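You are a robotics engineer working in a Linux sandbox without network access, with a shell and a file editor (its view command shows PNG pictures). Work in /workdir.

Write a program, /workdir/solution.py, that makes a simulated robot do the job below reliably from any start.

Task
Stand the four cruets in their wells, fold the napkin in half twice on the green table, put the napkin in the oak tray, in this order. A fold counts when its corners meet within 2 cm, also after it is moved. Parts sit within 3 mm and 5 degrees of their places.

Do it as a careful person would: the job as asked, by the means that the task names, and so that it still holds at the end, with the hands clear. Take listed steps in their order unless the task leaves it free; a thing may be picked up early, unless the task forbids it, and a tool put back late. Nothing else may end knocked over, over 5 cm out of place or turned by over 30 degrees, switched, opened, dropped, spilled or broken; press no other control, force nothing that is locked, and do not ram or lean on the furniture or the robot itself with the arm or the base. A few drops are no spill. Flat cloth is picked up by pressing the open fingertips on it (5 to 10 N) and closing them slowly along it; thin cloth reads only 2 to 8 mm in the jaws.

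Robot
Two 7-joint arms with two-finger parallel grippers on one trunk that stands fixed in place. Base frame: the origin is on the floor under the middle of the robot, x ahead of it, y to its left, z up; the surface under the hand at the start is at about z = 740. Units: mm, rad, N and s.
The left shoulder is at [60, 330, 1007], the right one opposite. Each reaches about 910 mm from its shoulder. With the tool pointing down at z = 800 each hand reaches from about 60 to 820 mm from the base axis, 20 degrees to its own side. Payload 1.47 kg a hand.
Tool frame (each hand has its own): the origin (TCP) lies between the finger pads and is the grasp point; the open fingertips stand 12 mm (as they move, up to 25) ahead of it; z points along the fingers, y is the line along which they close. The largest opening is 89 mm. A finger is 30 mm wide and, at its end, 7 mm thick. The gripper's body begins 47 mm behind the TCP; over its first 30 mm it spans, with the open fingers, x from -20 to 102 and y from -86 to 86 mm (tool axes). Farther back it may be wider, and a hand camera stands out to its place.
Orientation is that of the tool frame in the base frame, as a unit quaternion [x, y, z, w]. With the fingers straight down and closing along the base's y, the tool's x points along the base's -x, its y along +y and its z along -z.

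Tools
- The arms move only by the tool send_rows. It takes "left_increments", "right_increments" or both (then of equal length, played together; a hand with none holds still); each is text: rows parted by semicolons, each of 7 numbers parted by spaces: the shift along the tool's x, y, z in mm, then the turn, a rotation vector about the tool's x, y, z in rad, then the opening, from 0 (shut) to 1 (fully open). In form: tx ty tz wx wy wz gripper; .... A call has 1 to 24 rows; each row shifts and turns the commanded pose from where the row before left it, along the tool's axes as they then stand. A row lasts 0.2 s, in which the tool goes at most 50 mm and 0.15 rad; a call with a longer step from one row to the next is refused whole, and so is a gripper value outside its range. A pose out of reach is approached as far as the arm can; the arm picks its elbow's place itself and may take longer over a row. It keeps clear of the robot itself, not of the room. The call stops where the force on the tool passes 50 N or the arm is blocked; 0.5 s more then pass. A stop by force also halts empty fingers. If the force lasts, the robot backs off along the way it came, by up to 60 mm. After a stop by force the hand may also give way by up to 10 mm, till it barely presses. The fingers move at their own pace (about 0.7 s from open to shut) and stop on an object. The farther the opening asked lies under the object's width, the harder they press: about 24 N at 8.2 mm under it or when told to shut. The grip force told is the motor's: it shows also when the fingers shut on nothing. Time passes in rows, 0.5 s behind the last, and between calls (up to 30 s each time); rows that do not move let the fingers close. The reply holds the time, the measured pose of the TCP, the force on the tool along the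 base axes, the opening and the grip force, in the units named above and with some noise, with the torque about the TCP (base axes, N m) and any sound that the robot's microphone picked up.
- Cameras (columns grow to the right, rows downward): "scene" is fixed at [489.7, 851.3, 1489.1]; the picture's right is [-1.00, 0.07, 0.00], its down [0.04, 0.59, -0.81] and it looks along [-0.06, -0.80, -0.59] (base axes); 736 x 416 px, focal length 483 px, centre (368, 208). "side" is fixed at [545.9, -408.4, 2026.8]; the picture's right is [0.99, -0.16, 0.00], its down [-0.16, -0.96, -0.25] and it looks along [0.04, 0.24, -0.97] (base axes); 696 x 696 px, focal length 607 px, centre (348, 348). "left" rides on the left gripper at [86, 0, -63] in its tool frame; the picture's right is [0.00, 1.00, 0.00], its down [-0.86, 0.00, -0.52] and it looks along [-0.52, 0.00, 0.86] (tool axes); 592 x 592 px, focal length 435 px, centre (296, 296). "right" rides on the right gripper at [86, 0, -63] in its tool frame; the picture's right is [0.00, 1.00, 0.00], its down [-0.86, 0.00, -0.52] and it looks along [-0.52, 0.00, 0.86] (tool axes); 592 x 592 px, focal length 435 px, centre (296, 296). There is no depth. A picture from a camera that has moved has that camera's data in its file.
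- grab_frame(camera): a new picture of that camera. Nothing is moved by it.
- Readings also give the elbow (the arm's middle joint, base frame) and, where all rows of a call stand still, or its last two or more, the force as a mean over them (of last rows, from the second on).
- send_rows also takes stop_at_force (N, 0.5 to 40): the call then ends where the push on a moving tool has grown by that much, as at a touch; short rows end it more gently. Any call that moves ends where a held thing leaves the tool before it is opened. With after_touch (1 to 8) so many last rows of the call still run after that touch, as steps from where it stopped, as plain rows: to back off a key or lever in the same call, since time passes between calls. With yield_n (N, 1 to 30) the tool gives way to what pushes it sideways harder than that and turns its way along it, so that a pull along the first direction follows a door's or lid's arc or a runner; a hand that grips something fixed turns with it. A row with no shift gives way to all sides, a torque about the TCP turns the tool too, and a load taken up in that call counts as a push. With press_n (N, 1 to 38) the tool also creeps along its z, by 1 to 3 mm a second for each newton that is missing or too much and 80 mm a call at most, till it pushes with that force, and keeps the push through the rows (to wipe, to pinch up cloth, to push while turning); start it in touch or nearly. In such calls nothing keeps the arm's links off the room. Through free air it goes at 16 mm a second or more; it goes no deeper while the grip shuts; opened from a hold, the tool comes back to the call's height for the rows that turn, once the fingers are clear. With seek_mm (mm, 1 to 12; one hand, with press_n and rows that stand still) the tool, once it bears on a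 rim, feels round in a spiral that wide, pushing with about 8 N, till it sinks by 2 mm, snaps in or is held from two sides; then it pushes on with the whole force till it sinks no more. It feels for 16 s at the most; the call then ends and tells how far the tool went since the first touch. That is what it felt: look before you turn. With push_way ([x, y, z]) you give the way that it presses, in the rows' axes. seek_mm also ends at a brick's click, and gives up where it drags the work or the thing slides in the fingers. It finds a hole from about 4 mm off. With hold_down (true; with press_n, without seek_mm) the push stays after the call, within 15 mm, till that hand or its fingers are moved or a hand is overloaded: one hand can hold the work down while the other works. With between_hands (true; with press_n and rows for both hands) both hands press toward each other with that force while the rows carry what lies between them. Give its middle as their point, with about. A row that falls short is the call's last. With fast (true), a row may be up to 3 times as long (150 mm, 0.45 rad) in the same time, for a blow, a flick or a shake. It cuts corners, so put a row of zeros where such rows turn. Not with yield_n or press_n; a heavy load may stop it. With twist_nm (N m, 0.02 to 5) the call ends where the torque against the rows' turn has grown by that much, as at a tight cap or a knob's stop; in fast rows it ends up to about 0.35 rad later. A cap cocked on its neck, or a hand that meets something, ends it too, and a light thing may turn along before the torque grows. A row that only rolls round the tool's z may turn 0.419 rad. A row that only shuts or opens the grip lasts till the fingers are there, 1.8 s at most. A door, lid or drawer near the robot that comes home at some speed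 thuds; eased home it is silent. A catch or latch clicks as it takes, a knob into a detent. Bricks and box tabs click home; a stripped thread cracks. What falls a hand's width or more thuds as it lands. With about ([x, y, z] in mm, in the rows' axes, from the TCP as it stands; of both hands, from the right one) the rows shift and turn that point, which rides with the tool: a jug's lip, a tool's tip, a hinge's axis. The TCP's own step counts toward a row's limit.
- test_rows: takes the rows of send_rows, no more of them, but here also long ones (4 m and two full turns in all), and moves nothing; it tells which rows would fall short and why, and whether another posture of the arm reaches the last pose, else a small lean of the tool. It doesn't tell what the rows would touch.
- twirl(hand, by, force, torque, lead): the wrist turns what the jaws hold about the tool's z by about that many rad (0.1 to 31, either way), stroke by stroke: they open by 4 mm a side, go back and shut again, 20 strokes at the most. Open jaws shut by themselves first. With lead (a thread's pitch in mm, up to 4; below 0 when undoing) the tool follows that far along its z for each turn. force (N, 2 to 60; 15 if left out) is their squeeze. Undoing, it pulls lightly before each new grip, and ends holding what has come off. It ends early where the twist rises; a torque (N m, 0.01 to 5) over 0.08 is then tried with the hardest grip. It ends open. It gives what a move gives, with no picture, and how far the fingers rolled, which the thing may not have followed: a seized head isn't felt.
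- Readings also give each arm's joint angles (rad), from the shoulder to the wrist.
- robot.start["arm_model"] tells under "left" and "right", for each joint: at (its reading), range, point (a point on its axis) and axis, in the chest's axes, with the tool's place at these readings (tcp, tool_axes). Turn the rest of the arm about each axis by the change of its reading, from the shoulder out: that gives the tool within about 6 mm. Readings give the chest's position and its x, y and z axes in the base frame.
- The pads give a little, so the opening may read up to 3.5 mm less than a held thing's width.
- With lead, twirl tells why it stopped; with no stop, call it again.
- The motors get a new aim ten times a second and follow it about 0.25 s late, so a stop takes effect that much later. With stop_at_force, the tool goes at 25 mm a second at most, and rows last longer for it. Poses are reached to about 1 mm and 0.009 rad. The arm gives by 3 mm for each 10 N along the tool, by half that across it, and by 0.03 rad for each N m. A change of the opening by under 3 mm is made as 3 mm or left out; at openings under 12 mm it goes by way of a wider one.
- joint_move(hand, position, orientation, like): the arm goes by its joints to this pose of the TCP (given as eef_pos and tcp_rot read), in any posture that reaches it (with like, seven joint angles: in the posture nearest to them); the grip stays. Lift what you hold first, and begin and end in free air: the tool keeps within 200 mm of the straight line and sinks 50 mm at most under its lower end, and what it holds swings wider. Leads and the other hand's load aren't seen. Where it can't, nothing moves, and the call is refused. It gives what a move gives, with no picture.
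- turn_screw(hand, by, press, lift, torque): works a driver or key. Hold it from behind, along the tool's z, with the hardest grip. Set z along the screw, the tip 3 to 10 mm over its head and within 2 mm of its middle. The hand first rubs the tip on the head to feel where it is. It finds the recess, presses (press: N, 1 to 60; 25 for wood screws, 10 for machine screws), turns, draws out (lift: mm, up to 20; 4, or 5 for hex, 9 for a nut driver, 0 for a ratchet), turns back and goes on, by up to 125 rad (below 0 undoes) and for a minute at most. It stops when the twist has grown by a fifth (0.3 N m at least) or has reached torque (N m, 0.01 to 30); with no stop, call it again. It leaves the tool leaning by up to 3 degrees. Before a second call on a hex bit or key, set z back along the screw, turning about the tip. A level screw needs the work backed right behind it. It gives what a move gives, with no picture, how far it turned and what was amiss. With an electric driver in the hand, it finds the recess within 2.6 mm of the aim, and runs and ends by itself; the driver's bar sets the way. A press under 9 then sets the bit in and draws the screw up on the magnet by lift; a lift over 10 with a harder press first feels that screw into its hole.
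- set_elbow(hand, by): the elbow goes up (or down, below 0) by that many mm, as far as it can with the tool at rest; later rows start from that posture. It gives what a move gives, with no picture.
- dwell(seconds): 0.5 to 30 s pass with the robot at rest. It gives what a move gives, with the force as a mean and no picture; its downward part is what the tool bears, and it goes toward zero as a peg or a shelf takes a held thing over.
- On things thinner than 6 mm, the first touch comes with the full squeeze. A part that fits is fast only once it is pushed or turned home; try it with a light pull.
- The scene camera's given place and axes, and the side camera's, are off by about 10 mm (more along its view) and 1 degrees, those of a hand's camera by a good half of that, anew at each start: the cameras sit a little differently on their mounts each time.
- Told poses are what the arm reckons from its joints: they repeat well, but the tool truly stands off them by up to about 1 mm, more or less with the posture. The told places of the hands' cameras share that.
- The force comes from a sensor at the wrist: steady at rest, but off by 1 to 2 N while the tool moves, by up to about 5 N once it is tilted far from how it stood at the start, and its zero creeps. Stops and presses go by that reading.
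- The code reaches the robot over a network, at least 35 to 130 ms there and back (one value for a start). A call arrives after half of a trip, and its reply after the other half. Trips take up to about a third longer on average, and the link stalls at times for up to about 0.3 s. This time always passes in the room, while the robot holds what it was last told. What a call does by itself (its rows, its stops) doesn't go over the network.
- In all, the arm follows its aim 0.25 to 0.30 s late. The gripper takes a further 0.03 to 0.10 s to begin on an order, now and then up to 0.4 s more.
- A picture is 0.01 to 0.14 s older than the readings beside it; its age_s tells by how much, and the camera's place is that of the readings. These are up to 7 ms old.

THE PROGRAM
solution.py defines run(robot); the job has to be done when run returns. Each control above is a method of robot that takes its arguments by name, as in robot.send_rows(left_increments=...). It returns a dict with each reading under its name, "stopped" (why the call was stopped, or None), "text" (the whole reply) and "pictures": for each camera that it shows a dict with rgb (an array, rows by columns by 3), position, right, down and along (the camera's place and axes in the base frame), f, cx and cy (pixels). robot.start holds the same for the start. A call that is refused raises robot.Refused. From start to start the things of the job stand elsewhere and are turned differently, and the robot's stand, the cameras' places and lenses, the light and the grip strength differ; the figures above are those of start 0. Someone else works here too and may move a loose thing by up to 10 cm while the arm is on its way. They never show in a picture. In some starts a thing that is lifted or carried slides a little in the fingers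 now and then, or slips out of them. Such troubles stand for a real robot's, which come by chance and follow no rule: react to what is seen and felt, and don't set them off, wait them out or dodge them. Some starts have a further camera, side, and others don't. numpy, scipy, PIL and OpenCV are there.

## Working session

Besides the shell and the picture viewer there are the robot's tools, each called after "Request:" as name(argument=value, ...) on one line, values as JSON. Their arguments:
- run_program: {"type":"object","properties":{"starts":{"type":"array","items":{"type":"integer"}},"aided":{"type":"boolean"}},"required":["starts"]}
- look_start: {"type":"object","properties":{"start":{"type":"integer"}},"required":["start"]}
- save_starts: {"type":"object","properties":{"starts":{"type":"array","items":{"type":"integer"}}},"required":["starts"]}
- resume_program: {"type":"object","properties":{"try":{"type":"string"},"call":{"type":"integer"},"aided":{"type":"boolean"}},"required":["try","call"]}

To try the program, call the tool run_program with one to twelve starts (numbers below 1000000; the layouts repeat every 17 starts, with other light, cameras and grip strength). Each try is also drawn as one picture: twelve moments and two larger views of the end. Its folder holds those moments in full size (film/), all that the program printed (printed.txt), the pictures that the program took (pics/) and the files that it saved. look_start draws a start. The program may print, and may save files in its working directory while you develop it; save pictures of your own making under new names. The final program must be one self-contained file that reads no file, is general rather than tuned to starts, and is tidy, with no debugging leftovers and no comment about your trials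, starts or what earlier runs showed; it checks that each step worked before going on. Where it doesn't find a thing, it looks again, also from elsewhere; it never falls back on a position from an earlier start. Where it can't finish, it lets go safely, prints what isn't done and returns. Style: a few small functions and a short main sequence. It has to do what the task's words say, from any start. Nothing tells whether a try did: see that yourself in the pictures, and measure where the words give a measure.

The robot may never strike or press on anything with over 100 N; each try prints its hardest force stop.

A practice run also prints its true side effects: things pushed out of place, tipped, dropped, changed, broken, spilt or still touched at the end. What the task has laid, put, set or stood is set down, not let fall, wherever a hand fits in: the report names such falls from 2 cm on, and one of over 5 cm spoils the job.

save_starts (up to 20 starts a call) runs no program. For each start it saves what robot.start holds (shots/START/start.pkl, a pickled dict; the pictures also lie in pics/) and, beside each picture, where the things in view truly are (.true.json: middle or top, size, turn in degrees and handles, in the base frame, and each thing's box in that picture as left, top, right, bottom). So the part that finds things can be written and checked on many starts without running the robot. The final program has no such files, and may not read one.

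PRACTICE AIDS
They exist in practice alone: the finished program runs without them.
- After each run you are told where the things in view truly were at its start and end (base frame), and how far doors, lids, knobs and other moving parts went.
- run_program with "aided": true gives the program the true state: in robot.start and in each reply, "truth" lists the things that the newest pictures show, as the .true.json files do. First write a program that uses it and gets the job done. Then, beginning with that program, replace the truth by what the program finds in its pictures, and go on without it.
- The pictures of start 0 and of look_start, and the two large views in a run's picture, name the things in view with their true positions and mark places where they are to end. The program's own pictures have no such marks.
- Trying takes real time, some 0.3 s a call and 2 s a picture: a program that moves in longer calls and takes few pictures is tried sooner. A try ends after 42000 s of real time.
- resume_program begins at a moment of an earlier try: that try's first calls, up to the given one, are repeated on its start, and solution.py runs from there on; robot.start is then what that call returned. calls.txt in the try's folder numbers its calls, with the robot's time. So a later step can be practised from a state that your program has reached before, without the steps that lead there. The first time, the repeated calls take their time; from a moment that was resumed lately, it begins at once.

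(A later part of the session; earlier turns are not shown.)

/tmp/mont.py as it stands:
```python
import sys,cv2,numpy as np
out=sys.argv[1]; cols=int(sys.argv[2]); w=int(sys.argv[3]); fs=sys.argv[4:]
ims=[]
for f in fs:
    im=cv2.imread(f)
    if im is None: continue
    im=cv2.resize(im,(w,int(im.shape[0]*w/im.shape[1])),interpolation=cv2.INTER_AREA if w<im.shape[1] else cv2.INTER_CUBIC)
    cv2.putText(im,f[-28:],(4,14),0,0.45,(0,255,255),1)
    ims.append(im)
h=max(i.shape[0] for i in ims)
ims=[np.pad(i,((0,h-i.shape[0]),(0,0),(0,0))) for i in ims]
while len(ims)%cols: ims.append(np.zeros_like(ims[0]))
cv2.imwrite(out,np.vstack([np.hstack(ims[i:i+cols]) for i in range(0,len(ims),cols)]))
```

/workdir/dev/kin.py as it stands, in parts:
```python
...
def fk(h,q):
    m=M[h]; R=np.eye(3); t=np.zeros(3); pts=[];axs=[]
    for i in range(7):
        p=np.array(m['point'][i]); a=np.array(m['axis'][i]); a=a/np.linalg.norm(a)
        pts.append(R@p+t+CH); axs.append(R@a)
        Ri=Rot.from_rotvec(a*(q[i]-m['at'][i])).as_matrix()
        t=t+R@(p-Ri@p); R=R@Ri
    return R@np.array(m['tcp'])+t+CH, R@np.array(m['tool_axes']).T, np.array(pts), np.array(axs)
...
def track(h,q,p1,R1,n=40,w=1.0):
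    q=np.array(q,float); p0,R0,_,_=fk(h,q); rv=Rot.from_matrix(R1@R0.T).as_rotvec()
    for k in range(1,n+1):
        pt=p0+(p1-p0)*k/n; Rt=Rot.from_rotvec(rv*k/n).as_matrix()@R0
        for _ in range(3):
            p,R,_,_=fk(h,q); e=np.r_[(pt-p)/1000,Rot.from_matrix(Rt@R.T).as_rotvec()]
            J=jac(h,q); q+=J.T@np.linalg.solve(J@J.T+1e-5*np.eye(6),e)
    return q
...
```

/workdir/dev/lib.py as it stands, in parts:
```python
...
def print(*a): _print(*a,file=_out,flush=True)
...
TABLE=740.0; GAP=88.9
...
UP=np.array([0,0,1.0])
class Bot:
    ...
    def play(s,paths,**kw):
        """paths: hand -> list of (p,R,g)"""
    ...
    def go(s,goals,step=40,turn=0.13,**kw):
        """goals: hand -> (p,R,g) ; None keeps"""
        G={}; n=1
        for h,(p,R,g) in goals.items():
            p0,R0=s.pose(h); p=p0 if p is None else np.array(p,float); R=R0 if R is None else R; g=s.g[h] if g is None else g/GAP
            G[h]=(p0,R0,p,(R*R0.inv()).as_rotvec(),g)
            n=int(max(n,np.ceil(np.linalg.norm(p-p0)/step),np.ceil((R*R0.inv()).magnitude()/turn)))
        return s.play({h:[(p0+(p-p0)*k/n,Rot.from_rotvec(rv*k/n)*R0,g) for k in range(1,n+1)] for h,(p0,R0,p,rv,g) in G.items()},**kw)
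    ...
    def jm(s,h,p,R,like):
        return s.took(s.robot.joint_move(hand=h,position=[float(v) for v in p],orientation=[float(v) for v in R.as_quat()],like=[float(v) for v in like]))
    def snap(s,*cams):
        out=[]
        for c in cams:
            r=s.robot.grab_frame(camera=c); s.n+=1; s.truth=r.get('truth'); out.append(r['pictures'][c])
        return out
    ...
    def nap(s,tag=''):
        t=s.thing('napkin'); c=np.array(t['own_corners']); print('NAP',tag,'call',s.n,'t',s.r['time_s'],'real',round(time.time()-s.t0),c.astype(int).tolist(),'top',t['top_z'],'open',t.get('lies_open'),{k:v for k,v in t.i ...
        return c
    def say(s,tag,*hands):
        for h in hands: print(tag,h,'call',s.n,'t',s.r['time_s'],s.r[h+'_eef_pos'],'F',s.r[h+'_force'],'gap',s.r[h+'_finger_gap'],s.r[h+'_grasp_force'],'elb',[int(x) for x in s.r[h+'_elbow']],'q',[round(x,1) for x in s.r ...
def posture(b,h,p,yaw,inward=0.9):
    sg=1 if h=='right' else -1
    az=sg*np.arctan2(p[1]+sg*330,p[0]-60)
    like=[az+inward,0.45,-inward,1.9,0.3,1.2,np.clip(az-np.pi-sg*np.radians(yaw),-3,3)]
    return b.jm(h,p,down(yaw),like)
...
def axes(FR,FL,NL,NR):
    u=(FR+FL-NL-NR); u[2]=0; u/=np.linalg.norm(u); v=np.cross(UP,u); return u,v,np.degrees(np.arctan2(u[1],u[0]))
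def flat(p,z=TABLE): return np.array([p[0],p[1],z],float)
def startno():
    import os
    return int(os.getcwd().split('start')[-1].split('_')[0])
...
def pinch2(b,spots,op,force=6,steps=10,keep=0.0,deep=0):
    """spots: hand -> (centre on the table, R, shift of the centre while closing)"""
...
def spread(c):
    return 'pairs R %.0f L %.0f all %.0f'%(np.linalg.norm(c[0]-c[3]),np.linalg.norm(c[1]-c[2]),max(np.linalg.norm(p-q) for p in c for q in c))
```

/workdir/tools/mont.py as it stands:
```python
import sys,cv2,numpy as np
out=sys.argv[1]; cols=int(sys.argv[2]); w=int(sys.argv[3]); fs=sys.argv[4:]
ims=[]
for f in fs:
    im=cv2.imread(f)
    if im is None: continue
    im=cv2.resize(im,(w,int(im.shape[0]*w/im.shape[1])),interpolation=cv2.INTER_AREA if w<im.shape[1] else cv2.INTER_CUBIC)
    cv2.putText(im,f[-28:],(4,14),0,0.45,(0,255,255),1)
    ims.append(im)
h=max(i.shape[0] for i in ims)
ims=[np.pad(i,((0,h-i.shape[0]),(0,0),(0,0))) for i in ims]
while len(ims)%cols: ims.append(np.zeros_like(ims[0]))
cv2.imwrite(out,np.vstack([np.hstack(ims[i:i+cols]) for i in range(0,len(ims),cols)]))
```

View /workdir/start0/pics/000_scene.png

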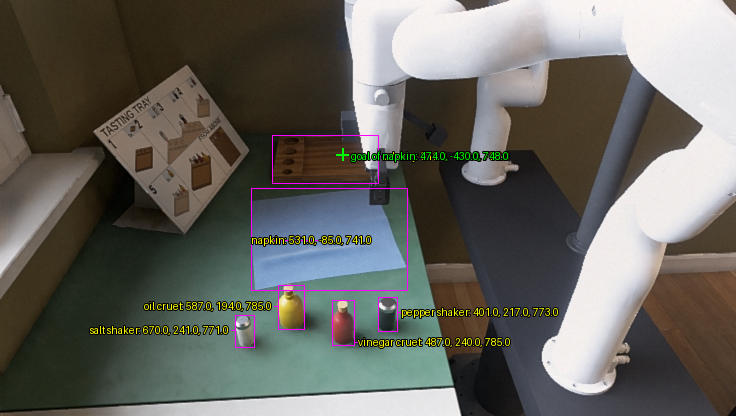

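View /workdir/start0/pics/000_side.png

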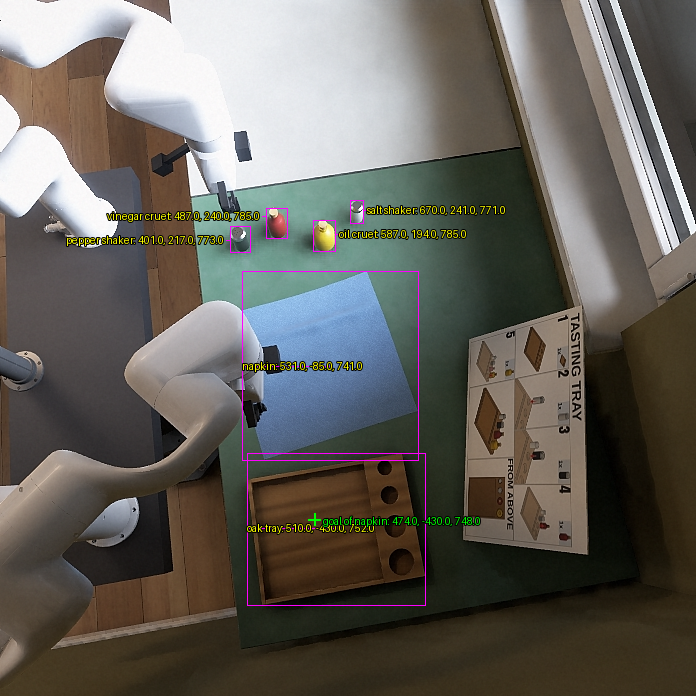

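```bash
cd /workdir; cat > tools/lay.py <<'E'
import json,pickle,sys,glob,numpy as np
def things(s):
    th={}
    for f in glob.glob(f'/workdir/shots/{s}/pics/*.true.json'):
        for t in json.load(open(f))['things']:
            th[t['name']+('T' if 'top' in t else '')]=t
    return th
if __name__=='__main__':
  for s in range(17):
    d=pickle.load(open(f'shots/{s}/start.pkl','rb')); th=things(s)
    g=lambda n:[int(round(x)) for x in th[n]['centre'][:2]] if n in th else None
    print(s,'side' in d['pictures'],'tray',g('oak tray'),'nap',g('napkin'),[[int(x) for x in c[:2]] for c in th['napkin']['own_corners']],'S',g('salt shaker'),'P',g('pepper shaker'),'V',g('vinegar cruet'),'O',g('oil cruet'),'L',[int(x) for x in d['left_eef_pos']],'R',[int(x) for x in d['right_eef_pos']])
E
python tools/lay.py; cat shots/0/pics/000_side.true.json | python -m json.tool --compact | head -c 3500
```

```text
0 True tray [510, -430] nap [531, -85] [[723, -226], [671, 106], [339, 54], [387, -273]] S [670, 241] P [401, 217] V [487, 240] O [587, 194] L [424, 184, 1060] R [425, -182, 1077]
1 True tray [460, -480] nap [467, -134] [[650, -287], [619, 48], [284, 17], [312, -313]] S [371, 152] P [664, 115] V [674, 187] O [439, 161] L [486, 620, 1013] R [390, -248, 1088]
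2 True tray [410, -280] nap [445, 82] [[636, -60], [586, 272], [254, 222], [300, -106]] S [296, 328] P [296, 390] V [480, 376] O [706, 302] L [370, 277, 1073] R [461, -26, 988]
3 True tray [510, -380] nap [494, -27] [[690, -162], [627, 168], [298, 106], [356, -219]] S [350, 285] P [638, 226] V [701, 211] O [471, 261] L [343, 613, 1025] R [433, -162, 998]
4 True tray [560, -330] nap [563, 6] [[766, -120], [689, 204], [362, 130], [434, -193]] S [575, 254] P [456, 369] V [428, 229] O [605, 356] L [346, 181, 1116] R [444, -129, 1049]
5 True tray [410, -380] nap [445, -18] [[636, -160], [586, 173], [254, 122], [300, -205]] S [573, 268] P [443, 366] V [382, 187] O [310, 232] L [365, 142, 1086] R [429, -171, 1016]
6 True tray [410, -330] nap [408, 55] [[592, -96], [558, 238], [224, 204], [254, -125]] S [663, 227] P [487, 255] V [361, 366] O [251, 401] L [442, 298, 988] R [443, -134, 1039]
7 True tray None nap [595, -68] [[786, -210], [736, 123], [404, 72], [450, -255]] S [503, 254] P [486, 147] V [672, 227] O [411, 114] L [428, 175, 1012] R [365, -140, 1092]
8 True tray [410, -330] nap [428, 4] [[613, -146], [577, 188], [243, 152], [275, -177]] S [315, 330] P [484, 406] V [437, 273] O [549, 379] L [458, 272, 1011] R [448, -116, 1006]
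9 True tray [460, -330] nap [447, 63] [[642, -74], [583, 257], [253, 198], [307, -129]] S [593, 268] P [343, 316] V [490, 387] O [766, 340] L [451, 311, 987] R [441, -140, 997]
10 True tray [410, -480] nap [410, -77] [[610, -204], [540, 114], [213, 50], [278, -273]] S [468, 98] P [372, 79] V [440, 207] O [516, 232] L [375, 111, 1068] R [405, -222, 1079]
11 True tray [510, -330] nap [518, 11] [[707, -134], [661, 199], [329, 154], [370, -175]] S [424, 228] P [724, 218] V [520, 232] O [714, 292] L [471, 251, 984] R [443, -133, 1004]
12 True tray [560, -380] nap [595, -18] [[786, -160], [736, 173], [404, 122], [450, -205]] S [403, 198] P [772, 210] V [435, 279] O [553, 280] L [412, 210, 1027] R [421, -190, 1074]
13 True tray [410, -380] nap [417, -29] [[605, -175], [562, 158], [229, 115], [268, -213]] S [390, 163] P [387, 339] V [342, 250] O [699, 331] L [419, 194, 1017] R [439, -145, 1001]
14 True tray [510, -330] nap [521, 6] [[701, -150], [675, 186], [341, 160], [363, -170]] S [550, 281] P [653, 342] V [408, 330] O [737, 279] L [484, 234, 1009] R [454, -89, 1026]
15 True tray [410, -380] nap [419, -33] [[617, -167], [552, 164], [223, 98], [283, -227]] S [736, 235] P [496, 252] V [276, 271] O [433, 206] L [433, 163, 992] R [421, -191, 1078]
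16 True tray [560, -330] nap [578, 68] [[768, -73], [723, 249], [390, 204], [432, -116]] S [389, 217] P [458, 300] V [601, 383] O [683, 265] L [459, 308, 989] R [453, -90, 1013]
{"time_s":0.0,"things":[{"name":"salt shaker","centre":[670.0,241.0,771.0],"size":[28.0,28.0,62.0],"yaw":95.0,"tilt":0,"foot_top_z":[740.0,802.0],"box":[350,200,363,223]},{"name":"pepper shaker","centre":[401.0,217.0,773.0],"size":[34.0,34.0,66.0],"yaw":11.0,"tilt":0,"foot_top_z":[740.0,806.0],"box":[230,226,250,252]},{"name":"vinegar cruet","centre":[487.0,240.0,785.0],"size":[41.0,41.0,91.0],"yaw":-128.0,"tilt":0,"foot_top_z":[740.0,831.0],"box":[266,208,287,238]},{"name":"oil cruet","centre":[587.0,194.0,785.0],"size":[48.0,48.0,91.0],"yaw":138.0,"tilt":0,"foot_top_z":[740.0,831.0],"box":[313,220,335,251]},{"name":"napkin","centre":[531.0,-85.0,741.0],"corners":[[339.0,54.0,741.0],[387.0,-273.0,741.0],[723.0,-226.0,741.0],[671.0,106.0,741.0]],"top_z":752.0,"own_corners":[[723.0,-226.0,741.0],[671.0,106.0,741.0],[339.0,54.0,741.0],[387.0,-273.0,741.0]],"lies_open":1.0,"box":[242,271,418,460]},{"name":"green table","top":[695.0,-133.0,740.0],"size":[963.0,780.0],"yaw":90.0},{"name":"oak tray","top":[474.0,-430.0,748.0],"size":[222.0,230.0],"yaw":90.0},{"name":"oak tray","centre":[510.0,-430.0,752.0],"size":[240.0,320.0,24.0],"yaw":-90.0,"tilt":0,"foot_top_z":[740.0,764.0],"box":[247,453,425,605]}]}
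```

```bash
cd /workdir; ls runs/003_start0/pics | head -40; ls v
```

```text
000_left.json
000_left.png
000_right.json
000_right.png
000_scene.json
000_scene.png
000_side.json
000_side.png
002_right.json
002_right.png
004_right.json
004_right.png
007_right.json
007_right.png
009_right.json
009_right.png
012_right.json
012_right.png
014_right.json
014_right.png
017_right.json
017_right.png
a.png
scenes.png
```

```bash
cd /workdir; python tools/mont.py v/a.png 3 592 runs/003_start0/pics/0{02,04,07,09,12,14}_right.png
```

```text
(no output)
```

View /workdir/v/a.png

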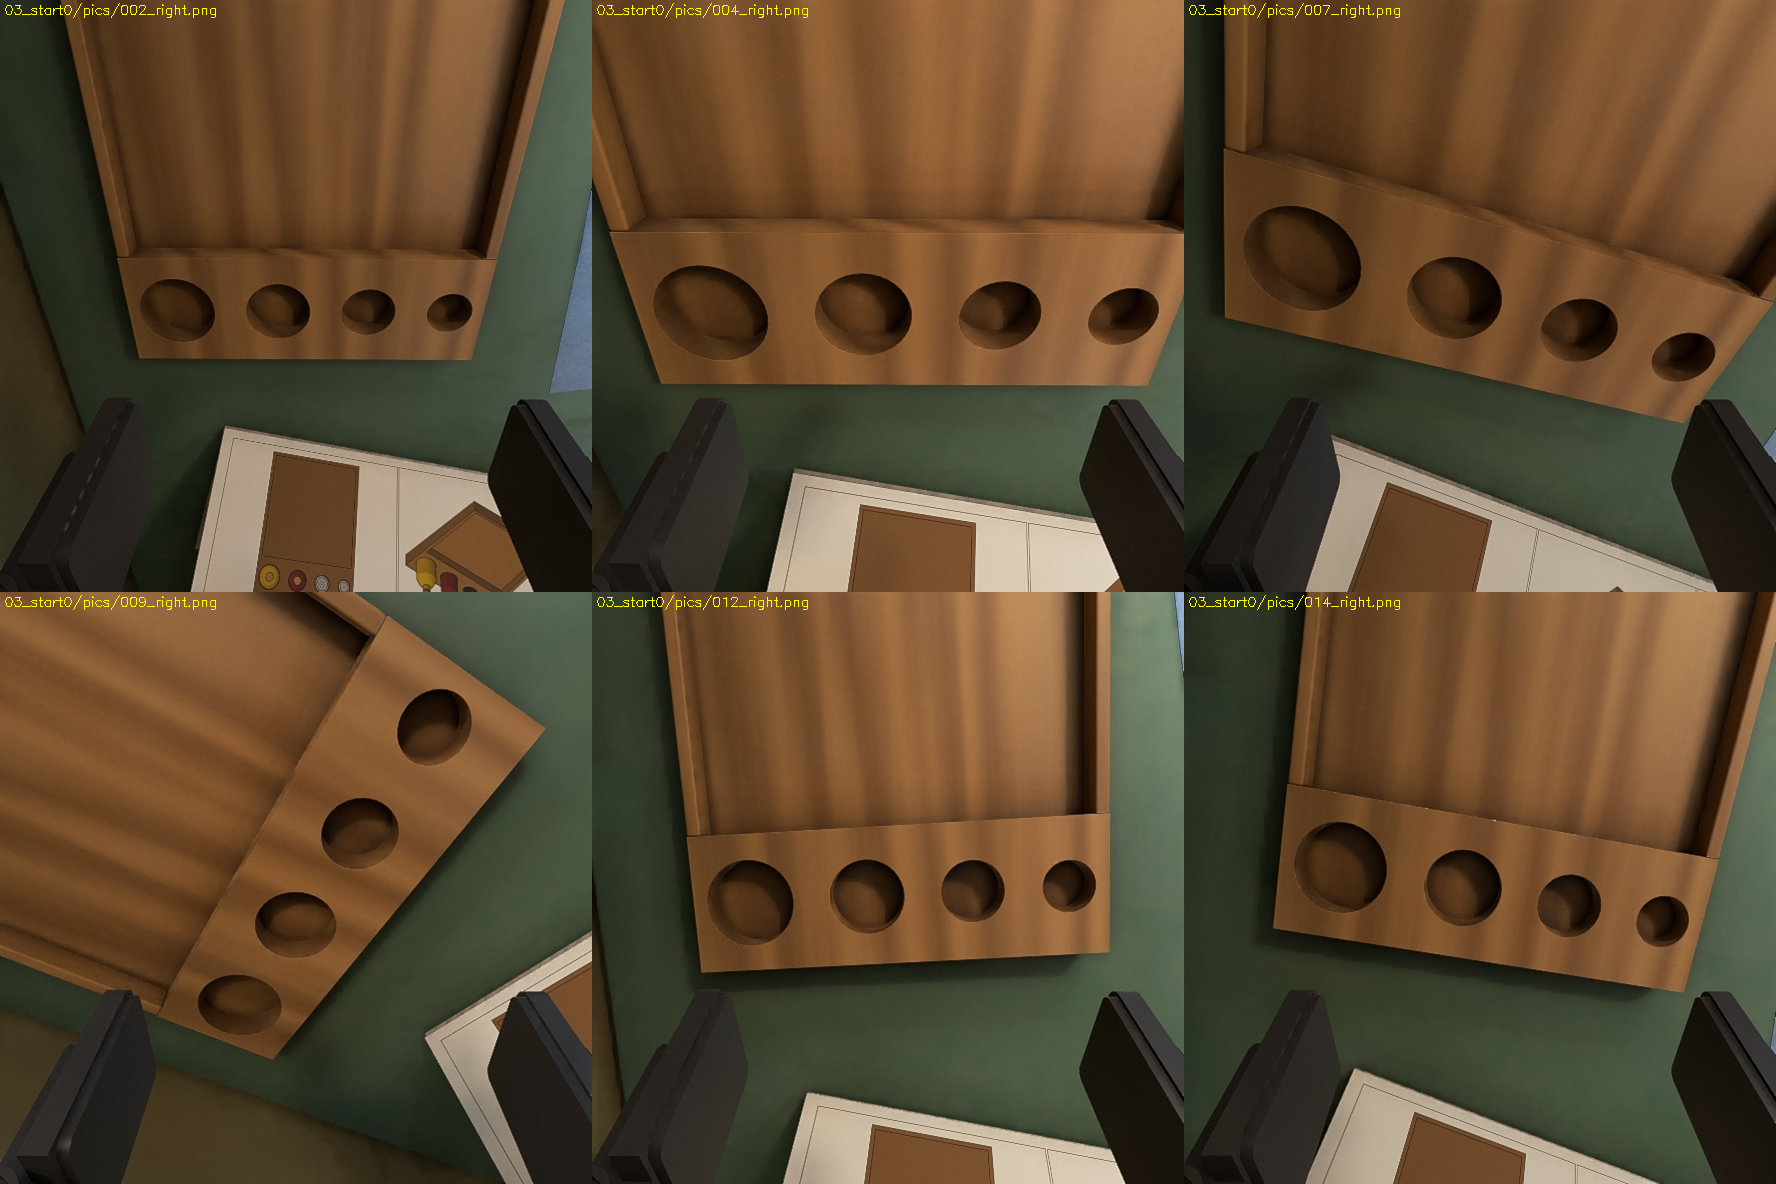

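```bash
cd /workdir; python - <<'E'
import pickle,numpy as np
d=pickle.load(open('shots/0/start.pkl','rb'))
for h in d['arm_model']:
    print(h,d['arm_model'][h]['range'])
print(d.keys()); print(d['text'][:1500])
E
python dev/kin.py; cat runs/007_start119/log.txt | cut -c1-260
```

```text
left [[-3.05433, 3.05433], [-2.02458, 2.05949], [-3.05433, 3.05433], [-0.05236, 3.15905], [-3.05433, 3.05433], [-1.65806, 3.10669], [-3.05433, 3.05433]]
right [[-3.05433, 3.05433], [-2.02458, 2.05949], [-3.05433, 3.05433], [-0.05236, 3.15905], [-3.05433, 3.05433], [-1.65806, 3.10669], [-3.05433, 3.05433]]
dict_keys(['stopped', 'text', 'time_s', 'left_eef_pos', 'left_tcp_rot', 'left_force', 'left_torque', 'left_finger_gap', 'left_grasp_force', 'left_joint angles', 'left_elbow', 'right_eef_pos', 'right_tcp_rot', 'right_force', 'right_torque', 'right_finger_gap', 'right_grasp_force', 'right_joint angles', 'right_elbow', 'chest position', 'chest axes', 'pictures', 'arm_model'])
time_s: 0.0
left_eef_pos: [424.5, 184.6, 1060.1]
left_tcp_rot: [-0.001, 1.0, 0.0, 0.0]
left_force: [0.0, 0.0, 0.0]
left_torque: [0.0, 0.0, 0.0]
left_finger_gap: 88.9
left_grasp_force: 0.2
left_joint angles: [0.679, -0.305, -0.255, 2.075, -0.079, 1.363, -2.69]
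left_elbow: [37.0, 365.0, 1302.0]
right_eef_pos: [425.6, -182.2, 1077.1]
right_tcp_rot: [0.0, 1.0, 0.0, 0.0]
right_force: [0.0, 0.0, 0.0]
right_torque: [0.0, 0.0, 0.0]
right_finger_gap: 88.9
right_grasp_force: 0.1
right_joint angles: [1.445, -0.476, -0.833, 2.005, -0.347, 1.477, -2.435]
right_elbow: [86.1, -437.1, 1283.9]
chest position: [-0.1, -0.1, 1006.9]
chest axes: [[1.0, 0.0004, 0.0], [-0.0004, 1.0, 0.0], [0.0, 0.0, 1.0]]
[ 1.764 -0.54  -1.75   1.887 -0.571  1.209 -2.933] [ 140.989 -475.717 1253.527]
real 1.751, -0.59, -1.712, 1.88, -0.62, 1.237, -2.902
[ 2.067 -0.751 -2.024  1.765 -0.749  1.122 -2.849] [ 204.638 -498.054 1205.509]
real 2.042, -0.794, -1.974, 1.759, -0.799, 1.152, -2.822
left [ -40.973  329.922 1889.169] [[-1. -0.  0.]
 [ 0. -1. -0.]
 [ 0. -0.  1.]]
[[  59.9    329.9   1006.9      0.       0.      -1.   ]
 [  59.9    329.9   1006.9      0.       1.       0.   ]
 [  59.881  329.866 1299.865   -0.      -0.      -1.   ]
 [ 112.448  329.887 1299.873    0.       1.       0.   ]
 [  34.992  329.832 1642.389   -0.       0.      -1.   ]
 [  34.992  329.832 1642.389    0.       1.       0.   ]
 [ -40.983  329.883 1739.369   -0.       0.      -1.   ]]
right [ -41.277 -330.292 1889.189] [[-1.  0. -0.]
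 [-0. -1. -0.]
 [-0. -0.  1.]]
[[  59.9   -330.1   1006.9      0.       0.       1.   ]
 [  59.9   -330.1   1006.9     -0.       1.       0.   ]
 [  59.93  -330.131 1299.923   -0.       0.       1.   ]
 [ 112.388 -330.08  1299.902   -0.       1.       0.   ]
 [  34.815 -330.153 1642.34    -0.      -0.       1.   ]
 [  34.815 -330.153 1642.34    -0.       1.       0.   ]
 [ -41.244 -330.217 1739.389   -0.      -0.       1.   ]]
{'op': 48, 'inset': 30, 'lean': 25, 'lean0': 0, 'op2': 60, 'x2': 72, 'd3': 36, 'out3': 20}
NAP start call 0 t 0.0 real 0 [[723, -226, 741], [671, 106, 741], [339, 54, 741], [387, -273, 741]] top 752.0 open 1.0 {}
pressed left call 5 t 8.8 [509.6, 50.0, 764.3] F [-0.8, 0.2, 5.5] gap 48.9 1.1 elb [219, 232, 1239] q [0.6, 0.5, 0.0, 2.0, -0.0, 0.6, -0.9]
pressed right call 5 t 8.8 [551.1, -219.2, 765.6] F [-1.5, -0.2, 8.8] gap 48.9 0.9 elb [215, -251, 1248] q [0.6, 0.5, -0.4, 2.1, 0.3, 0.6, -1.7]
closed left call 6 t 27.6 [510.7, 49.7, 766.0] F [0.7, -0.5, 5.8] gap 2.1 28.0 elb [219, 233, 1238] q [0.5, 0.5, 0.0, 2.0, -0.0, 0.6, -0.9]
closed right call 6 t 27.6 [551.8, -219.3, 767.3] F [0.1, 0.2, 6.3] gap 2.1 27.4 elb [214, -252, 1249] q [0.6, 0.5, -0.3, 2.1, 0.3, 0.6, -1.7]
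NAP pinched call 8 t 27.6 real 267 [[704, -233, 741], [653, 101, 741], [359, 61, 741], [410, -275, 741]] top 762.0 open 0.9 {}
up left call 9 t 29.5 [510.2, 50.8, 930.2] F [0.1, -0.4, -0.4] gap 2.1 26.9 elb [162, 269, 1280] q [0.5, 0.2, 0.0, 1.9, -0.0, 1.1, -0.9]
up right call 9 t 29.5 [551.4, -220.4, 931.3] F [-0.1, -0.1, -0.5] gap 2.1 27.6 elb [149, -294, 1288] q [0.6, 0.2, -0.4, 2.0, 0.1, 1.0, -1.5]
NAP up call 10 t 29.5 real 288 [[567, -254, 753], [514, 79, 753], [494, 78, 754], [551, -253, 753]] top 922.0 open 0.08 {}
laid left call 12 t 34.8 [561.4, 43.0, 772.8] F [0.6, -0.7, 1.6] gap 2.1 28.3 elb [303, 219, 1137] q [0.4, 0.9, 0.0, 1.2, 0.2, 1.4, -1.2]
laid right call 12 t 34.8 [561.0, -233.2, 773.7] F [0.2, 0.5, -0.1] gap 2.1 27.8 elb [281, -248, 1188] q [0.4, 0.7, -0.3, 1.6, 0.3, 1.3, -1.6]
NAP fold1 call 16 t 41.3 real 358 [[399, -267, 741], [402, 72, 741], [399, 72, 742], [398, -265, 741]] top 744.0 open 0.51 {}
RES1 pairs R 2 L 3 all 339
pressed right call 19 t 45.0 [495.5, -96.8, 763.9] F [-1.5, -0.9, 7.9] gap 60.3 2.0 elb [176, -198, 1246] q [1.0, 0.5, -0.5, 2.1, 0.4, 0.6, 0.2]
closed right call 20 t 49.6 [495.9, -95.9, 767.7] F [-0.9, 0.3, 5.5] gap 2.9 27.9 elb [173, -198, 1249] q [1.0, 0.5, -0.5, 2.1, 0.4, 0.6, 0.2]
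NAP pinched2 call 21 t 49.6 real 408 [[409, -247, 741], [408, 57, 741], [406, 56, 741], [409, -238, 742]] top 775.0 open 0.44 {}
up right call 22 t 51.5 [494.2, -98.2, 926.2] F [0.1, 0.0, -0.3] gap 2.9 27.9 elb [126, -270, 1291] q [1.1, 0.1, -0.6, 2.0, 0.1, 1.0, 0.4]
NAP up2 call 23 t 51.5 real 426 [[414, -97, 741], [414, -86, 741], [409, -67, 748], [426, -118, 753]] top 920.0 open 0.07 {}
laid right call 25 t 56.1 [494.5, -46.6, 777.1] F [0.2, 0.9, 0.8] gap 2.9 27.4 elb [175, -136, 1201] q [1.2, 0.7, -0.5, 1.7, 0.0, 1.1, 0.7]
NAP laid2 call 26 t 56.1 real 466 [[414, -216, 741], [412, -215, 741], [405, -207, 741], [419, -203, 744]] top 773.0 open 0.25 {}
NAP fold2 call 30 t 60.9 real 485 [[414, -216, 741], [412, -215, 741], [405, -207, 741], [416, -205, 743]] top 752.0 open 0.27 {}
RES2 pairs R 11 L 11 all 13
crease -55.326518669019705 len 155.42348133098028
pressed right call 33 t 65.0 [494.8, -63.5, 765.5] F [-0.8, -0.2, 3.3] gap 55.9 0.6 elb [178, -190, 1242] q [1.0, 0.5, -0.5, 2.1, 0.4, 0.6, 0.3]
closed right call 34 t 67.8 [495.7, -89.4, 768.8] F [0.0, 1.7, 6.5] gap 7.3 6.0 elb [176, -202, 1249] q [1.0, 0.5, -0.5, 2.1, 0.4, 0.6, 0.3]
NAP pinched3 call 35 t 67.8 real 527 [[413, -214, 741], [411, -213, 741], [405, -205, 741], [418, -202, 744]] top 769.0 open 0.21 {}
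up right call 36 t 69.9 [495.5, -91.5, 967.3] F [0.2, 0.0, -0.6] gap 7.3 5.1 elb [122, -280, 1293] q [1.0, 0.1, -0.6, 1.9, 0.1, 1.1, 0.5]
NAP up3 call 37 t 69.9 real 558 [[414, -99, 816], [410, -98, 816], [413, -93, 813], [426, -103, 826]] top 967.0 open 0.07 {}
laid right call 39 t 77.0 [473.7, -378.0, 780.2] F [0.0, -0.1, 0.4] gap 7.3 5.1 elb [165, -255, 1275] q [1.0, 0.3, -1.0, 2.5, 0.2, 0.5, -0.2]
NAP laid3 call 40 t 77.0 real 661 [[388, -509, 750], [385, -508, 750], [384, -508, 749], [401, -499, 752]] top 780.0 open 0.21 {}
NAP tray call 43 t 80.2 real 681 [[387, -510, 750], [384, -508, 750], [384, -508, 749], [400, -501, 752]] top 779.0 open 0.23 {}
RES3 pairs R 16 L 1 all 18
```

```bash
cd /workdir; cat > dev/clear.py <<'E'
import numpy as np
from scipy.spatial.transform import Rotation as Rot
from kin import fk,track,M
from scipy.optimize import least_squares
np.set_printoptions(precision=2,suppress=True,linewidth=200)
def down(yaw=0.0, lean=0.0, toward=0.0):
    t=np.radians(toward); ax=np.array([np.sin(t),-np.cos(t),0])
    return (Rot.from_rotvec(ax*np.radians(lean))*Rot.from_euler('z',yaw,degrees=True)*Rot.from_quat([0,1,0,0])).as_matrix()
def unit(d): return np.array([np.cos(np.radians(d)),np.sin(np.radians(d)),0])
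def seg(a,b,r,name,n=6): return [(a+(b-a)*t,r,name) for t in np.linspace(0,1,n)]
def spheres(h,q):
    p,R,P,A=fk(h,q); out=1 if h=='left' else -1
    x,y,z=R.T; S=[]
    S+=seg(P[1],P[3],58,'upper'); S+=seg(P[3]-A[3]*out*10,P[3]+A[3]*out*70,52,'elbow',3)
    fa=A[4]*(1 if h=='right' else -1)
    S+=seg(P[5]-fa*300,P[5]-fa*150,48,'fore1'); S+=seg(P[5]-fa*150,P[5]+A[5]*out*60,42,'fore2'); S+=seg(P[5],P[5]+A[5]*out*60,42,'wrist',3)
    S+=seg(p-z*270,p-z*80,43,'hand',8); S+=seg(P[5],p-z*247,42,'l6',3)
    S+=seg(p-z*80-x*40,p-z*115-x*40,22,'box',3); S+=seg(p-z*63+x*86-y*10,p-z*63+x*86+y*10,20,'cam',2)
    return S
def gap(ql,qr):
    L,R=spheres('left',ql),spheres('right',qr)
    a=np.array([s[0] for s in L]); b=np.array([s[0] for s in R])
    D=np.linalg.norm(a[:,None]-b,axis=2)-np.array([s[1] for s in L])[:,None]-np.array([s[1] for s in R])
    mask=np.array([[s[2] in('box',) and t[2] in ('box',) for t in R] for s in L]); D[mask]=999
    i,j=np.unravel_index(D.argmin(),D.shape); return D[i,j],L[i][2],R[j][2]
def ik(h,p,R,swing):
    """swing: elbow's offset outward from the vertical plane shoulder-tool"""
    sg=1 if h=='right' else -1; sh=np.array([60,-330*sg,1007.]); d=p-sh; d[2]=0; d/=np.linalg.norm(d); n=np.array([d[1],-d[0],0])*sg
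    az=sg*np.arctan2(d[1],d[0]); yaw=np.degrees(np.arctan2(-R[1,0],-R[0,0]))
    j7=(az-np.pi-sg*np.radians(yaw)+np.pi)%(2*np.pi)-np.pi
    q0=np.array([az+0.3-swing/300,0.5,-0.3,1.8,0,1.0,j7])
    def f(q):
        pp,RR,P,A=fk(h,q)
        return np.r_[pp-p,300*Rot.from_matrix(R@RR.T).as_rotvec(),0.05*((P[3]-sh)@n-swing),0.1*(q-q0)]
    s=least_squares(f,q0); return s.x,np.linalg.norm(s.fun[:6])
def sim(far,al,c,w,swl,swr,lean=25,apart=0,yend=None,yawn=None):
    near='right' if far=='left' else 'left'; u=unit(al); d=unit(al-90)
    Y={far:al+180,near:al if yawn is None else al+yawn}; S={far:1,near:-1}
    def pose(h,cen,z,ln):
        R=Rot.from_rotvec(np.cross([0,0,1],u)*np.radians(apart*S[h])).as_matrix()@down(Y[h],ln,al+90)
        return np.array([*cen[:2],740+z])+u*S[h]*w/2-R[:,2]*25,R
    q={}
    for h in Y: q[h],e=ik(h,*pose(h,c,0,0),swl if h=='left' else swr)
    end=np.array([c[0],c[1],0])+d*yend
    W=[(c,0,0),(c,175,0),(end-d*220,170,0),(end-d*120,130,lean*.4),(end-d*50,60,lean*.7),(end,10,lean)]
    txt=[]
    for cen,z,ln in W:
        err=0
        for h in Y:
            p,R=pose(h,cen,z,ln); q[h]=track(h,q[h],p,R,n=10); err=max(err,np.linalg.norm(fk(h,q[h])[0]-p))
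        g=gap(q['left'],q['right'])
        txt.append('%4.0f %s/%s j7 %.0f %.0f j6 %.1f %.1f j4 %.1f %.1f ey %.0f%s'%(*g,np.degrees(q['left'][6]),np.degrees(q['right'][6]),q['left'][5],q['right'][5],q['left'][3],q['right'][3],fk('right',q['right'])[2][3][1],' ERR' if err>2 else ''))
    print(far,'far al',al,'c',c,'w',w,'sw',swl,swr,'apart',apart,'yend',yend); print('   '+'\n   '.join(txt))
if __name__=='__main__':
    c=np.array([470,0.,0])
    sim('left',5,c,140,0,0,yend=40)
    sim('left',5,c,140,150,0,yend=40)
    sim('left',15,c,140,100,0,yend=40)
    sim('left',25,c,140,50,0,yend=40)
    sim('right',-10,c,140,0,0,yend=40)
    sim('right',-25,c,140,0,0,yend=40)
    sim('right',-25,c,140,0,80,yend=40)
E
cd dev; python clear.py
```

```text
left far al 5 c [470.   0.   0.] w 140 sw 0 0 apart 0 yend 40
      9 wrist/hand j7 39 -141 j6 0.7 0.5 j4 1.8 2.2 ey -227
      9 wrist/hand j7 39 -141 j6 1.1 1.0 j4 1.6 2.1 ey -288
    -10 wrist/hand j7 22 -126 j6 1.0 1.2 j4 2.0 1.5 ey -185
     10 wrist/hand j7 40 -144 j6 1.1 0.8 j4 1.8 2.1 ey -258
     22 wrist/hand j7 49 -169 j6 1.2 0.5 j4 1.5 2.4 ey -271
     27 wrist/hand j7 53 -202 j6 1.4 0.4 j4 1.0 2.5 ey -273
left far al 5 c [470.   0.   0.] w 140 sw 150 0 apart 0 yend 40
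     35 hand/box j7 70 -141 j6 1.0 0.5 j4 1.7 2.2 ey -227
     35 hand/box j7 63 -141 j6 1.3 1.0 j4 1.6 2.1 ey -288
     21 wrist/hand j7 48 -126 j6 1.2 1.2 j4 2.0 1.5 ey -185
     35 hand/box j7 63 -144 j6 1.3 0.8 j4 1.7 2.1 ey -258
     35 hand/box j7 69 -169 j6 1.5 0.5 j4 1.4 2.4 ey -271
     35 hand/box j7 68 -202 j6 1.6 0.4 j4 1.0 2.5 ey -273
left far al 15 c [470.   0.   0.] w 140 sw 100 0 apart 0 yend 40
     35 hand/box j7 70 -153 j6 0.8 0.5 j4 1.8 2.3 ey -232
     35 hand/box j7 63 -153 j6 1.2 1.0 j4 1.6 2.1 ey -293
     -0 wrist/hand j7 31 -135 j6 1.0 1.1 j4 2.2 1.7 ey -206
     35 hand/box j7 63 -155 j6 1.2 0.8 j4 1.8 2.1 ey -266
     35 hand/box j7 72 -181 j6 1.4 0.6 j4 1.4 2.3 ey -272
     35 hand/box j7 71 -208 j6 1.6 0.5 j4 0.9 2.4 ey -273
left far al 25 c [470.   0.   0.] w 140 sw 50 0 apart 0 yend 40
     35 hand/box j7 69 -164 j6 0.7 0.5 j4 1.9 2.3 ey -237
     35 hand/box j7 64 -164 j6 1.1 1.0 j4 1.7 2.1 ey -297
     12 wrist/hand j7 41 -144 j6 1.0 1.1 j4 2.3 1.8 ey -228
     35 hand/box j7 64 -167 j6 1.1 0.8 j4 1.9 2.2 ey -274
     35 hand/box j7 73 -192 j6 1.3 0.7 j4 1.5 2.3 ey -272
     35 hand/box j7 73 -214 j6 1.6 0.7 j4 0.9 2.3 ey -271
right far al -10 c [470.   0.   0.] w 140 sw 0 0 apart 0 yend 40
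     15 hand/wrist j7 -147 44 j6 0.5 0.7 j4 2.3 1.8 ey -212
     15 hand/wrist j7 -147 44 j6 1.0 1.1 j4 2.1 1.6 ey -244
     29 hand/wrist j7 -167 54 j6 1.0 1.6 j4 2.4 0.3 ey -128 ERR
     20 hand/wrist j7 -145 47 j6 1.0 2.0 j4 2.2 -0.8 ey -157
     10 hand/wrist j7 -130 40 j6 1.0 2.0 j4 2.1 -1.2 ey -201
      1 hand/wrist j7 -122 33 j6 1.1 1.9 j4 1.8 -1.4 ey -235
right far al -25 c [470.   0.   0.] w 140 sw 0 0 apart 0 yend 40
     33 hand/wrist j7 -164 57 j6 0.5 0.7 j4 2.3 1.9 ey -221
     33 hand/wrist j7 -164 57 j6 1.0 1.1 j4 2.1 1.7 ey -253
     48 hand/box j7 -186 66 j6 1.0 1.1 j4 2.2 1.5 ey -207 ERR
     32 hand/wrist j7 -162 57 j6 0.9 0.9 j4 2.2 1.6 ey -230
     11 hand/wrist j7 -143 41 j6 0.9 0.4 j4 2.2 2.1 ey -262
    -17 hand/wrist j7 -130 12 j6 1.0 0.2 j4 2.0 2.3 ey -295
right far al -25 c [470.   0.   0.] w 140 sw 0 80 apart 0 yend 40
     35 hand/box j7 -164 76 j6 0.5 0.8 j4 2.3 1.8 ey -289
     35 hand/box j7 -164 68 j6 1.0 1.1 j4 2.1 1.7 ey -301
     28 hand/box j7 -186 74 j6 1.0 1.3 j4 2.2 1.0 ey -198 ERR
     35 hand/box j7 -162 67 j6 0.9 0.9 j4 2.2 1.6 ey -267
     31 hand/wrist j7 -143 56 j6 0.9 0.4 j4 2.2 2.1 ey -303
     13 hand/wrist j7 -130 42 j6 1.0 0.1 j4 2.0 2.3 ey -343
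```

```bash
cd /workdir/dev; python - <<'E'
from clear import *
for al,cy,sw,swr,lean,ye in [(0,20,200,0,20,20),(-5,20,200,0,20,20),(0,20,200,40,20,20),(-10,20,220,20,20,20),(0,-20,200,30,15,20),(0,50,220,30,20,20)]:
    print('lean',lean); sim('left',al,np.array([470,cy,0.]),140,sw,swr,lean=lean,yend=ye)
E
```

```text
lean 20
left far al 0 c [470.  20.   0.] w 140 sw 200 0 apart 0 yend 20
     35 hand/box j7 72 -134 j6 1.3 0.6 j4 1.7 2.2 ey -215
     35 hand/box j7 67 -134 j6 1.6 1.0 j4 1.6 2.0 ey -274
     28 wrist/hand j7 54 -120 j6 1.5 1.3 j4 1.9 1.2 ey -146
     35 hand/box j7 64 -132 j6 1.6 0.8 j4 1.8 1.9 ey -227
     35 hand/box j7 70 -149 j6 1.6 0.5 j4 1.6 2.3 ey -250
     35 hand/box j7 72 -176 j6 1.6 0.3 j4 1.3 2.4 ey -259
lean 20
left far al -5 c [470.  20.   0.] w 140 sw 200 0 apart 0 yend 20
     35 hand/box j7 67 -129 j6 1.3 0.6 j4 1.7 2.2 ey -212
     35 hand/box j7 62 -129 j6 1.6 1.0 j4 1.6 2.0 ey -271
     21 wrist/hand j7 48 -117 j6 1.6 1.3 j4 1.8 1.1 ey -136
     35 hand/box j7 60 -127 j6 1.6 0.8 j4 1.7 1.9 ey -222
     35 hand/box j7 66 -143 j6 1.6 0.5 j4 1.6 2.2 ey -247
     35 hand/box j7 69 -170 j6 1.6 0.2 j4 1.4 2.4 ey -258
lean 20
left far al 0 c [470.  20.   0.] w 140 sw 200 40 apart 0 yend 20
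     35 hand/box j7 72 -124 j6 1.3 0.6 j4 1.7 2.2 ey -243
     35 hand/box j7 67 -132 j6 1.6 1.0 j4 1.6 2.0 ey -282
     28 wrist/hand j7 54 -113 j6 1.5 1.3 j4 1.9 1.2 ey -163
     35 hand/box j7 64 -124 j6 1.6 0.8 j4 1.8 1.9 ey -249
     35 hand/box j7 70 -140 j6 1.6 0.5 j4 1.6 2.3 ey -275
     35 hand/box j7 72 -158 j6 1.6 0.2 j4 1.3 2.4 ey -298
lean 20
left far al -10 c [470.  20.   0.] w 140 sw 220 20 apart 0 yend 20
     35 hand/box j7 64 -118 j6 1.6 0.6 j4 1.7 2.1 ey -222
     35 hand/box j7 62 -122 j6 1.8 1.0 j4 1.5 2.0 ey -272
     20 wrist/hand j7 47 -110 j6 1.9 1.4 j4 1.7 1.0 ey -135
     34 wrist/hand j7 58 -117 j6 1.8 0.8 j4 1.7 1.8 ey -228
     35 hand/box j7 65 -131 j6 1.8 0.4 j4 1.6 2.2 ey -256
     35 hand/box j7 67 -152 j6 1.8 0.2 j4 1.4 2.5 ey -273
lean 15
left far al 0 c [470. -20.   0.] w 140 sw 200 30 apart 0 yend 20
     35 hand/box j7 75 -130 j6 1.5 0.5 j4 1.6 2.3 ey -256
     35 hand/box j7 71 -138 j6 1.7 1.0 j4 1.4 2.1 ey -295
     35 hand/box j7 62 -116 j6 1.7 1.2 j4 1.9 1.4 ey -193
     35 hand/box j7 70 -129 j6 1.7 0.8 j4 1.7 2.0 ey -261
     35 hand/box j7 73 -143 j6 1.7 0.5 j4 1.5 2.3 ey -279
     35 hand/box j7 73 -161 j6 1.7 0.3 j4 1.3 2.5 ey -290
lean 20
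left far al 0 c [470.  50.   0.] w 140 sw 220 30 apart 0 yend 20
     35 hand/box j7 72 -124 j6 1.4 0.6 j4 1.8 2.1 ey -220
     35 hand/box j7 68 -129 j6 1.7 1.1 j4 1.6 1.9 ey -266
     29 wrist/hand j7 54 -115 j6 1.7 1.4 j4 1.9 1.0 ey -130
     35 hand/box j7 65 -124 j6 1.7 0.9 j4 1.8 1.8 ey -226
     35 hand/box j7 71 -138 j6 1.7 0.5 j4 1.7 2.2 ey -255
     35 hand/box j7 73 -156 j6 1.7 0.2 j4 1.5 2.4 ey -276
```

```bash
cd /workdir/dev; python - <<'E'
from clear import *
for h,p,yaw,sw in [('left',[540,20,900],180,200),('left',[540,20,900],180,150),('left',[590,20,900],180,180),('left',[540,20,900],180,0),('right',[400,20,900],0,30),('right',[450,20,900],0,30),('right',[400,20,900],0,80),('right',[480,-130,900],-90,0),('left',[480,170,900],90,0),('right',[480,-130,900],-180,0),('right',[630,-520,900],-90,0),('right',[630,-520,900],-90,-100),('right',[630,-520,900],-90,-150)]:
    q,e=ik(h,np.array(p,float),down(yaw),sw); print(h,p,yaw,sw,q,round(e,2),fk(h,q)[2][3].round())
E
```

```text
left [540, 20, 900] 180 200 [-0.4   1.25  1.65  1.62 -1.25  1.63  1.24] 0.0 [ 335.  390. 1103.]
left [540, 20, 900] 180 150 [-0.35  0.82  1.26  1.66 -0.81  1.28  1.07] 0.0 [ 289.  361. 1194.]
left [590, 20, 900] 180 180 [-0.28  1.38  1.73  1.39 -1.41  1.76  1.14] 0.02 [ 349.  361. 1070.]
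left [540, 20, 900] 180 0 [ 0.57  0.4   0.    1.71 -0.    1.03  0.57] 0.0 [ 196.  242. 1257.]
right [400, 20, 900] 0 30 [ 0.13  0.17  0.7   2.08 -0.14  0.93 -2.24] 0.0 [ 145. -285. 1288.]
right [450, 20, 900] 0 30 [ 0.31  0.27  0.46  1.93 -0.15  0.97 -2.31] 0.0 [ 171. -270. 1276.]
right [400, 20, 900] 0 80 [-0.31  0.33  1.18  2.07 -0.37  0.98 -2.07] 0.0 [ 183. -318. 1278.]
right [480, -130, 900] -90 0 [ 0.45  0.06 -0.01  2.17  0.    0.91 -1.13] 0.0 [ 124. -299. 1296.]
left [480, 170, 900] 90 0 [ 0.43  0.02 -0.07  2.23  0.    0.9  -1.21] 0.0 [ 113.  309. 1299.]
right [480, -130, 900] -180 0 [ 0.45  0.06 -0.01  2.17  0.    0.91  0.44] 0.0 [ 124. -299. 1296.]
right [630, -520, 900] -90 0 [-0.32  0.5  -0.    1.56  0.    1.08 -1.89] 0.0 [ 236. -389. 1239.]
right [630, -520, 900] -90 -100 [ 0.35  0.7  -0.91  1.53  0.58  1.2  -2.23] 0.0 [ 274. -296. 1211.]
right [630, -520, 900] -90 -150 [ 0.52  0.95 -1.28  1.5   0.92  1.38 -2.4 ] 0.0 [ 299. -252. 1165.]
```

```bash
cd /workdir; cat > dev/e5.py <<'E'
def laypath2(end,head,yaw,lean,hang=156,endz=10,n=12):
    d=unit(head); out=[]
    for t in np.linspace(0,1,n+1):
        z=np.interp(t,[0,0.4,0.92,1],[hang+6,hang-16,endz+5,endz]); x=np.interp(t,[0,0.4,0.92,1],[-235,-135,-14,0])
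        R=down(yaw,lean*max(0,t-0.3)/0.7,head+180)
        out.append((end+d*x+UP*z-R.apply([0,0,25]),R,0))
    return out
def lay(b,ends,head,Y,lean):
    paths={h:laypath2(ends[h],head,Y[h],lean) for h in ends}
    b.go({h:(paths[h][0][0]+UP*14,paths[h][0][1],None) for h in ends},step=30); b.say('start',*ends)
    b.play(paths); b.say('laid',*ends)
    b.go({h:(b.pose(h)[0]+UP*3,None,24) for h in ends})
    if lean<15: b.go({h:(b.pose(h)[0]+unit(head)*30+UP*3,None,None) for h in ends},step=10)
    b.go({h:(b.pose(h)[0]+UP*60+unit(head)*35,None,None) for h in ends},step=30)
def run(robot):
    k=startno()//17-20
    V=dict(w2=[140,128][k%2],op2=[44,50,56][k%3],lean2=[0,10,18,0][k//3%4],d3=[36,30,42][k//2%3],out3=[20,26][k%2],lean1=[25,0][k//6%2])
    print(V)
    b=Bot(robot); FR,FL,NL,NR=b.nap('start'); u,v,a=axes(FR,FL,NL,NR); tray=[np.array(t['top'])+[36,0,0] for t in b.truth if t['name']=='oak tray' and 'top' in t][0]
    posture(b,'right',[480,-150,950],-90,0); posture(b,'left',[480,200,950],90,0.0)
    Y={'left':90,'right':-90}
    P={'left':flat((FL+NL)/2-v*24),'right':flat((FR+NR)/2+v*24)}
    pinch2(b,{h:(P[h],down(a+Y[h]),0*UP) for h in P},46); b.nap('pinched')
    w=np.linalg.norm(P['left']-P['right'])+4
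    b.go({h:(b.pose(h)[0]+UP*176,None,None) for h in P},step=30)
    end=np.array([570,10,TABLE])
    lay(b,{h:end+unit(Y[h])*w/2 for h in P},0,Y,V['lean1'])
    b.go({'left':([480,330,950],down(90),None),'right':([400,10,980],down(0),None)})
    b.snap('right'); c=b.nap('fold1'); print('RES1',spread(c))
    if max(np.linalg.norm(c[0]-c[3]),np.linalg.norm(c[1]-c[2]))>30: return
    Rr,Ll=(c[0]+c[3])/2,(c[1]+c[2])/2; v=flat(Ll-Rr,0); v/=np.linalg.norm(v); u=np.cross(v,UP); a=np.degrees(np.arctan2(u[1],u[0]))
    p=flat((Rr+Ll)/2+u*83)+UP*2
    P={'left':p+u*V['w2']/2,'right':p-u*V['w2']/2}; Y={'left':180,'right':0}
    b.jm('right',P['right']+UP*130,down(a),[0.1,0.2,0.7,2.05,-0.15,0.93,-2.25])
    b.jm('left',P['left']+[30,150,160],down(a+180),[-0.4,1.1,1.55,1.6,-1.15,1.5,1.2]); b.say('posture',*P)
    b.go({'left':(P['left']+UP*130,None,None)})
    pinch2(b,{h:(P[h],down(a+Y[h]),0*UP) for h in P},V['op2']); b.snap('right','left'); b.nap('pinched2')
    b.go({h:(b.pose(h)[0]+UP*176,None,None) for h in P},step=30); b.say('up',*P); b.snap('right','scene'); b.nap('up2')
    end=np.array([p[0],-30,TABLE])
    lay(b,{h:end+unit(Y[h]+180)*(V['w2']+2)/2 for h in P},-90,Y,V['lean2'])
    b.go({'left':([560,330,950],down(180),None),'right':([400,-60,950],down(0),None)})
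    b.jm('right',[p[0]+10,50,930],down(-180),[0.7,0.2,0,2.0,0,0.9,0.7])
    pic=b.snap('right')[0]; c=b.nap('fold2'); print('RES2',spread(c))
    if max(np.linalg.norm(p-q) for p in c for q in c)>40: return
    pts=blue_points(pic,746); mid=c[:,0].mean()+83
    crease=np.percentile(pts[abs(pts[:,0]-mid)<20,1],0.3)+(c[:,1].max()-np.percentile(pts[pts[:,0]<mid-50,1],99.7))
    print('crease',crease,'len',c[:,1].mean()-crease)
    op=V['d3']+V['out3']; h='right'
    pinch2(b,{h:(np.array([mid,crease+V['d3']-op/2,TABLE+4]),down(-180),unit(90)*op/2)},op); b.snap('right'); b.nap('pinched3')
    p0=b.pose(h)[0]; gx=tray[0]-36; rim=tray[1]+120
    for q in ([p0[0],p0[1]-10,790],[gx,min(p0[1]-30,rim+70),830],[gx,rim-60,830],[gx,tray[1]-62,790]): b.go({h:(q,None,None)},step=20); b.say('drag',h)
    b.snap('right'); b.nap('laid3')
    b.go({h:(b.pose(h)[0]+unit(-90)*10,None,30)},step=5)
    b.go({h:(b.pose(h)[0]+unit(-90)*15+UP*40,None,None)},step=10)
    b.go({h:([gx+20,tray[1],930],None,GAP)},step=30)
    b.snap('right'); c=b.nap('tray'); print('RES3',spread(c),c.mean(0)-[gx,tray[1],0])
def blue_points(pic,z):
    im=pic['rgb'].astype(float); m=(im[...,2]>im[...,1]*1.08)&(im[...,2]>im[...,0]*1.25)&(im[...,2]>60)
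    n,lab,st,_=cv2.connectedComponentsWithStats(m.astype(np.uint8)); m=lab==1+np.argmax(st[1:,4])
    vv,uu=np.nonzero(m); d=np.outer((uu-pic['cx'])/pic['f'],pic['right'])+np.outer((vv-pic['cy'])/pic['f'],pic['down'])+pic['along']
    return pic['position']+d*((z-pic['position'][2])/d[:,2])[:,None]
E
cat dev/lib.py dev/e5.py > solution.py; python -c "
print([ (20+k)*17+[8,9,14,2][k%4] for k in range(12)])"; python - <<'E'
import pickle
for s in (8,9,14,2):
    import json,glob
    print(s,[[t['name'] for t in json.load(open(f))['things'] if t['name']=='oak tray' and 'top' in t] for f in glob.glob(f'/workdir/shots/{s}/pics/*.true.json')])
E
```

```text
[348, 366, 388, 393, 416, 434, 456, 461, 484, 502, 524, 529]
8 [['oak tray'], ['oak tray'], ['oak tray'], ['oak tray']]
9 [['oak tray'], ['oak tray'], ['oak tray'], ['oak tray']]
14 [['oak tray'], ['oak tray'], ['oak tray'], ['oak tray']]
2 [['oak tray'], ['oak tray'], ['oak tray'], ['oak tray']]
```

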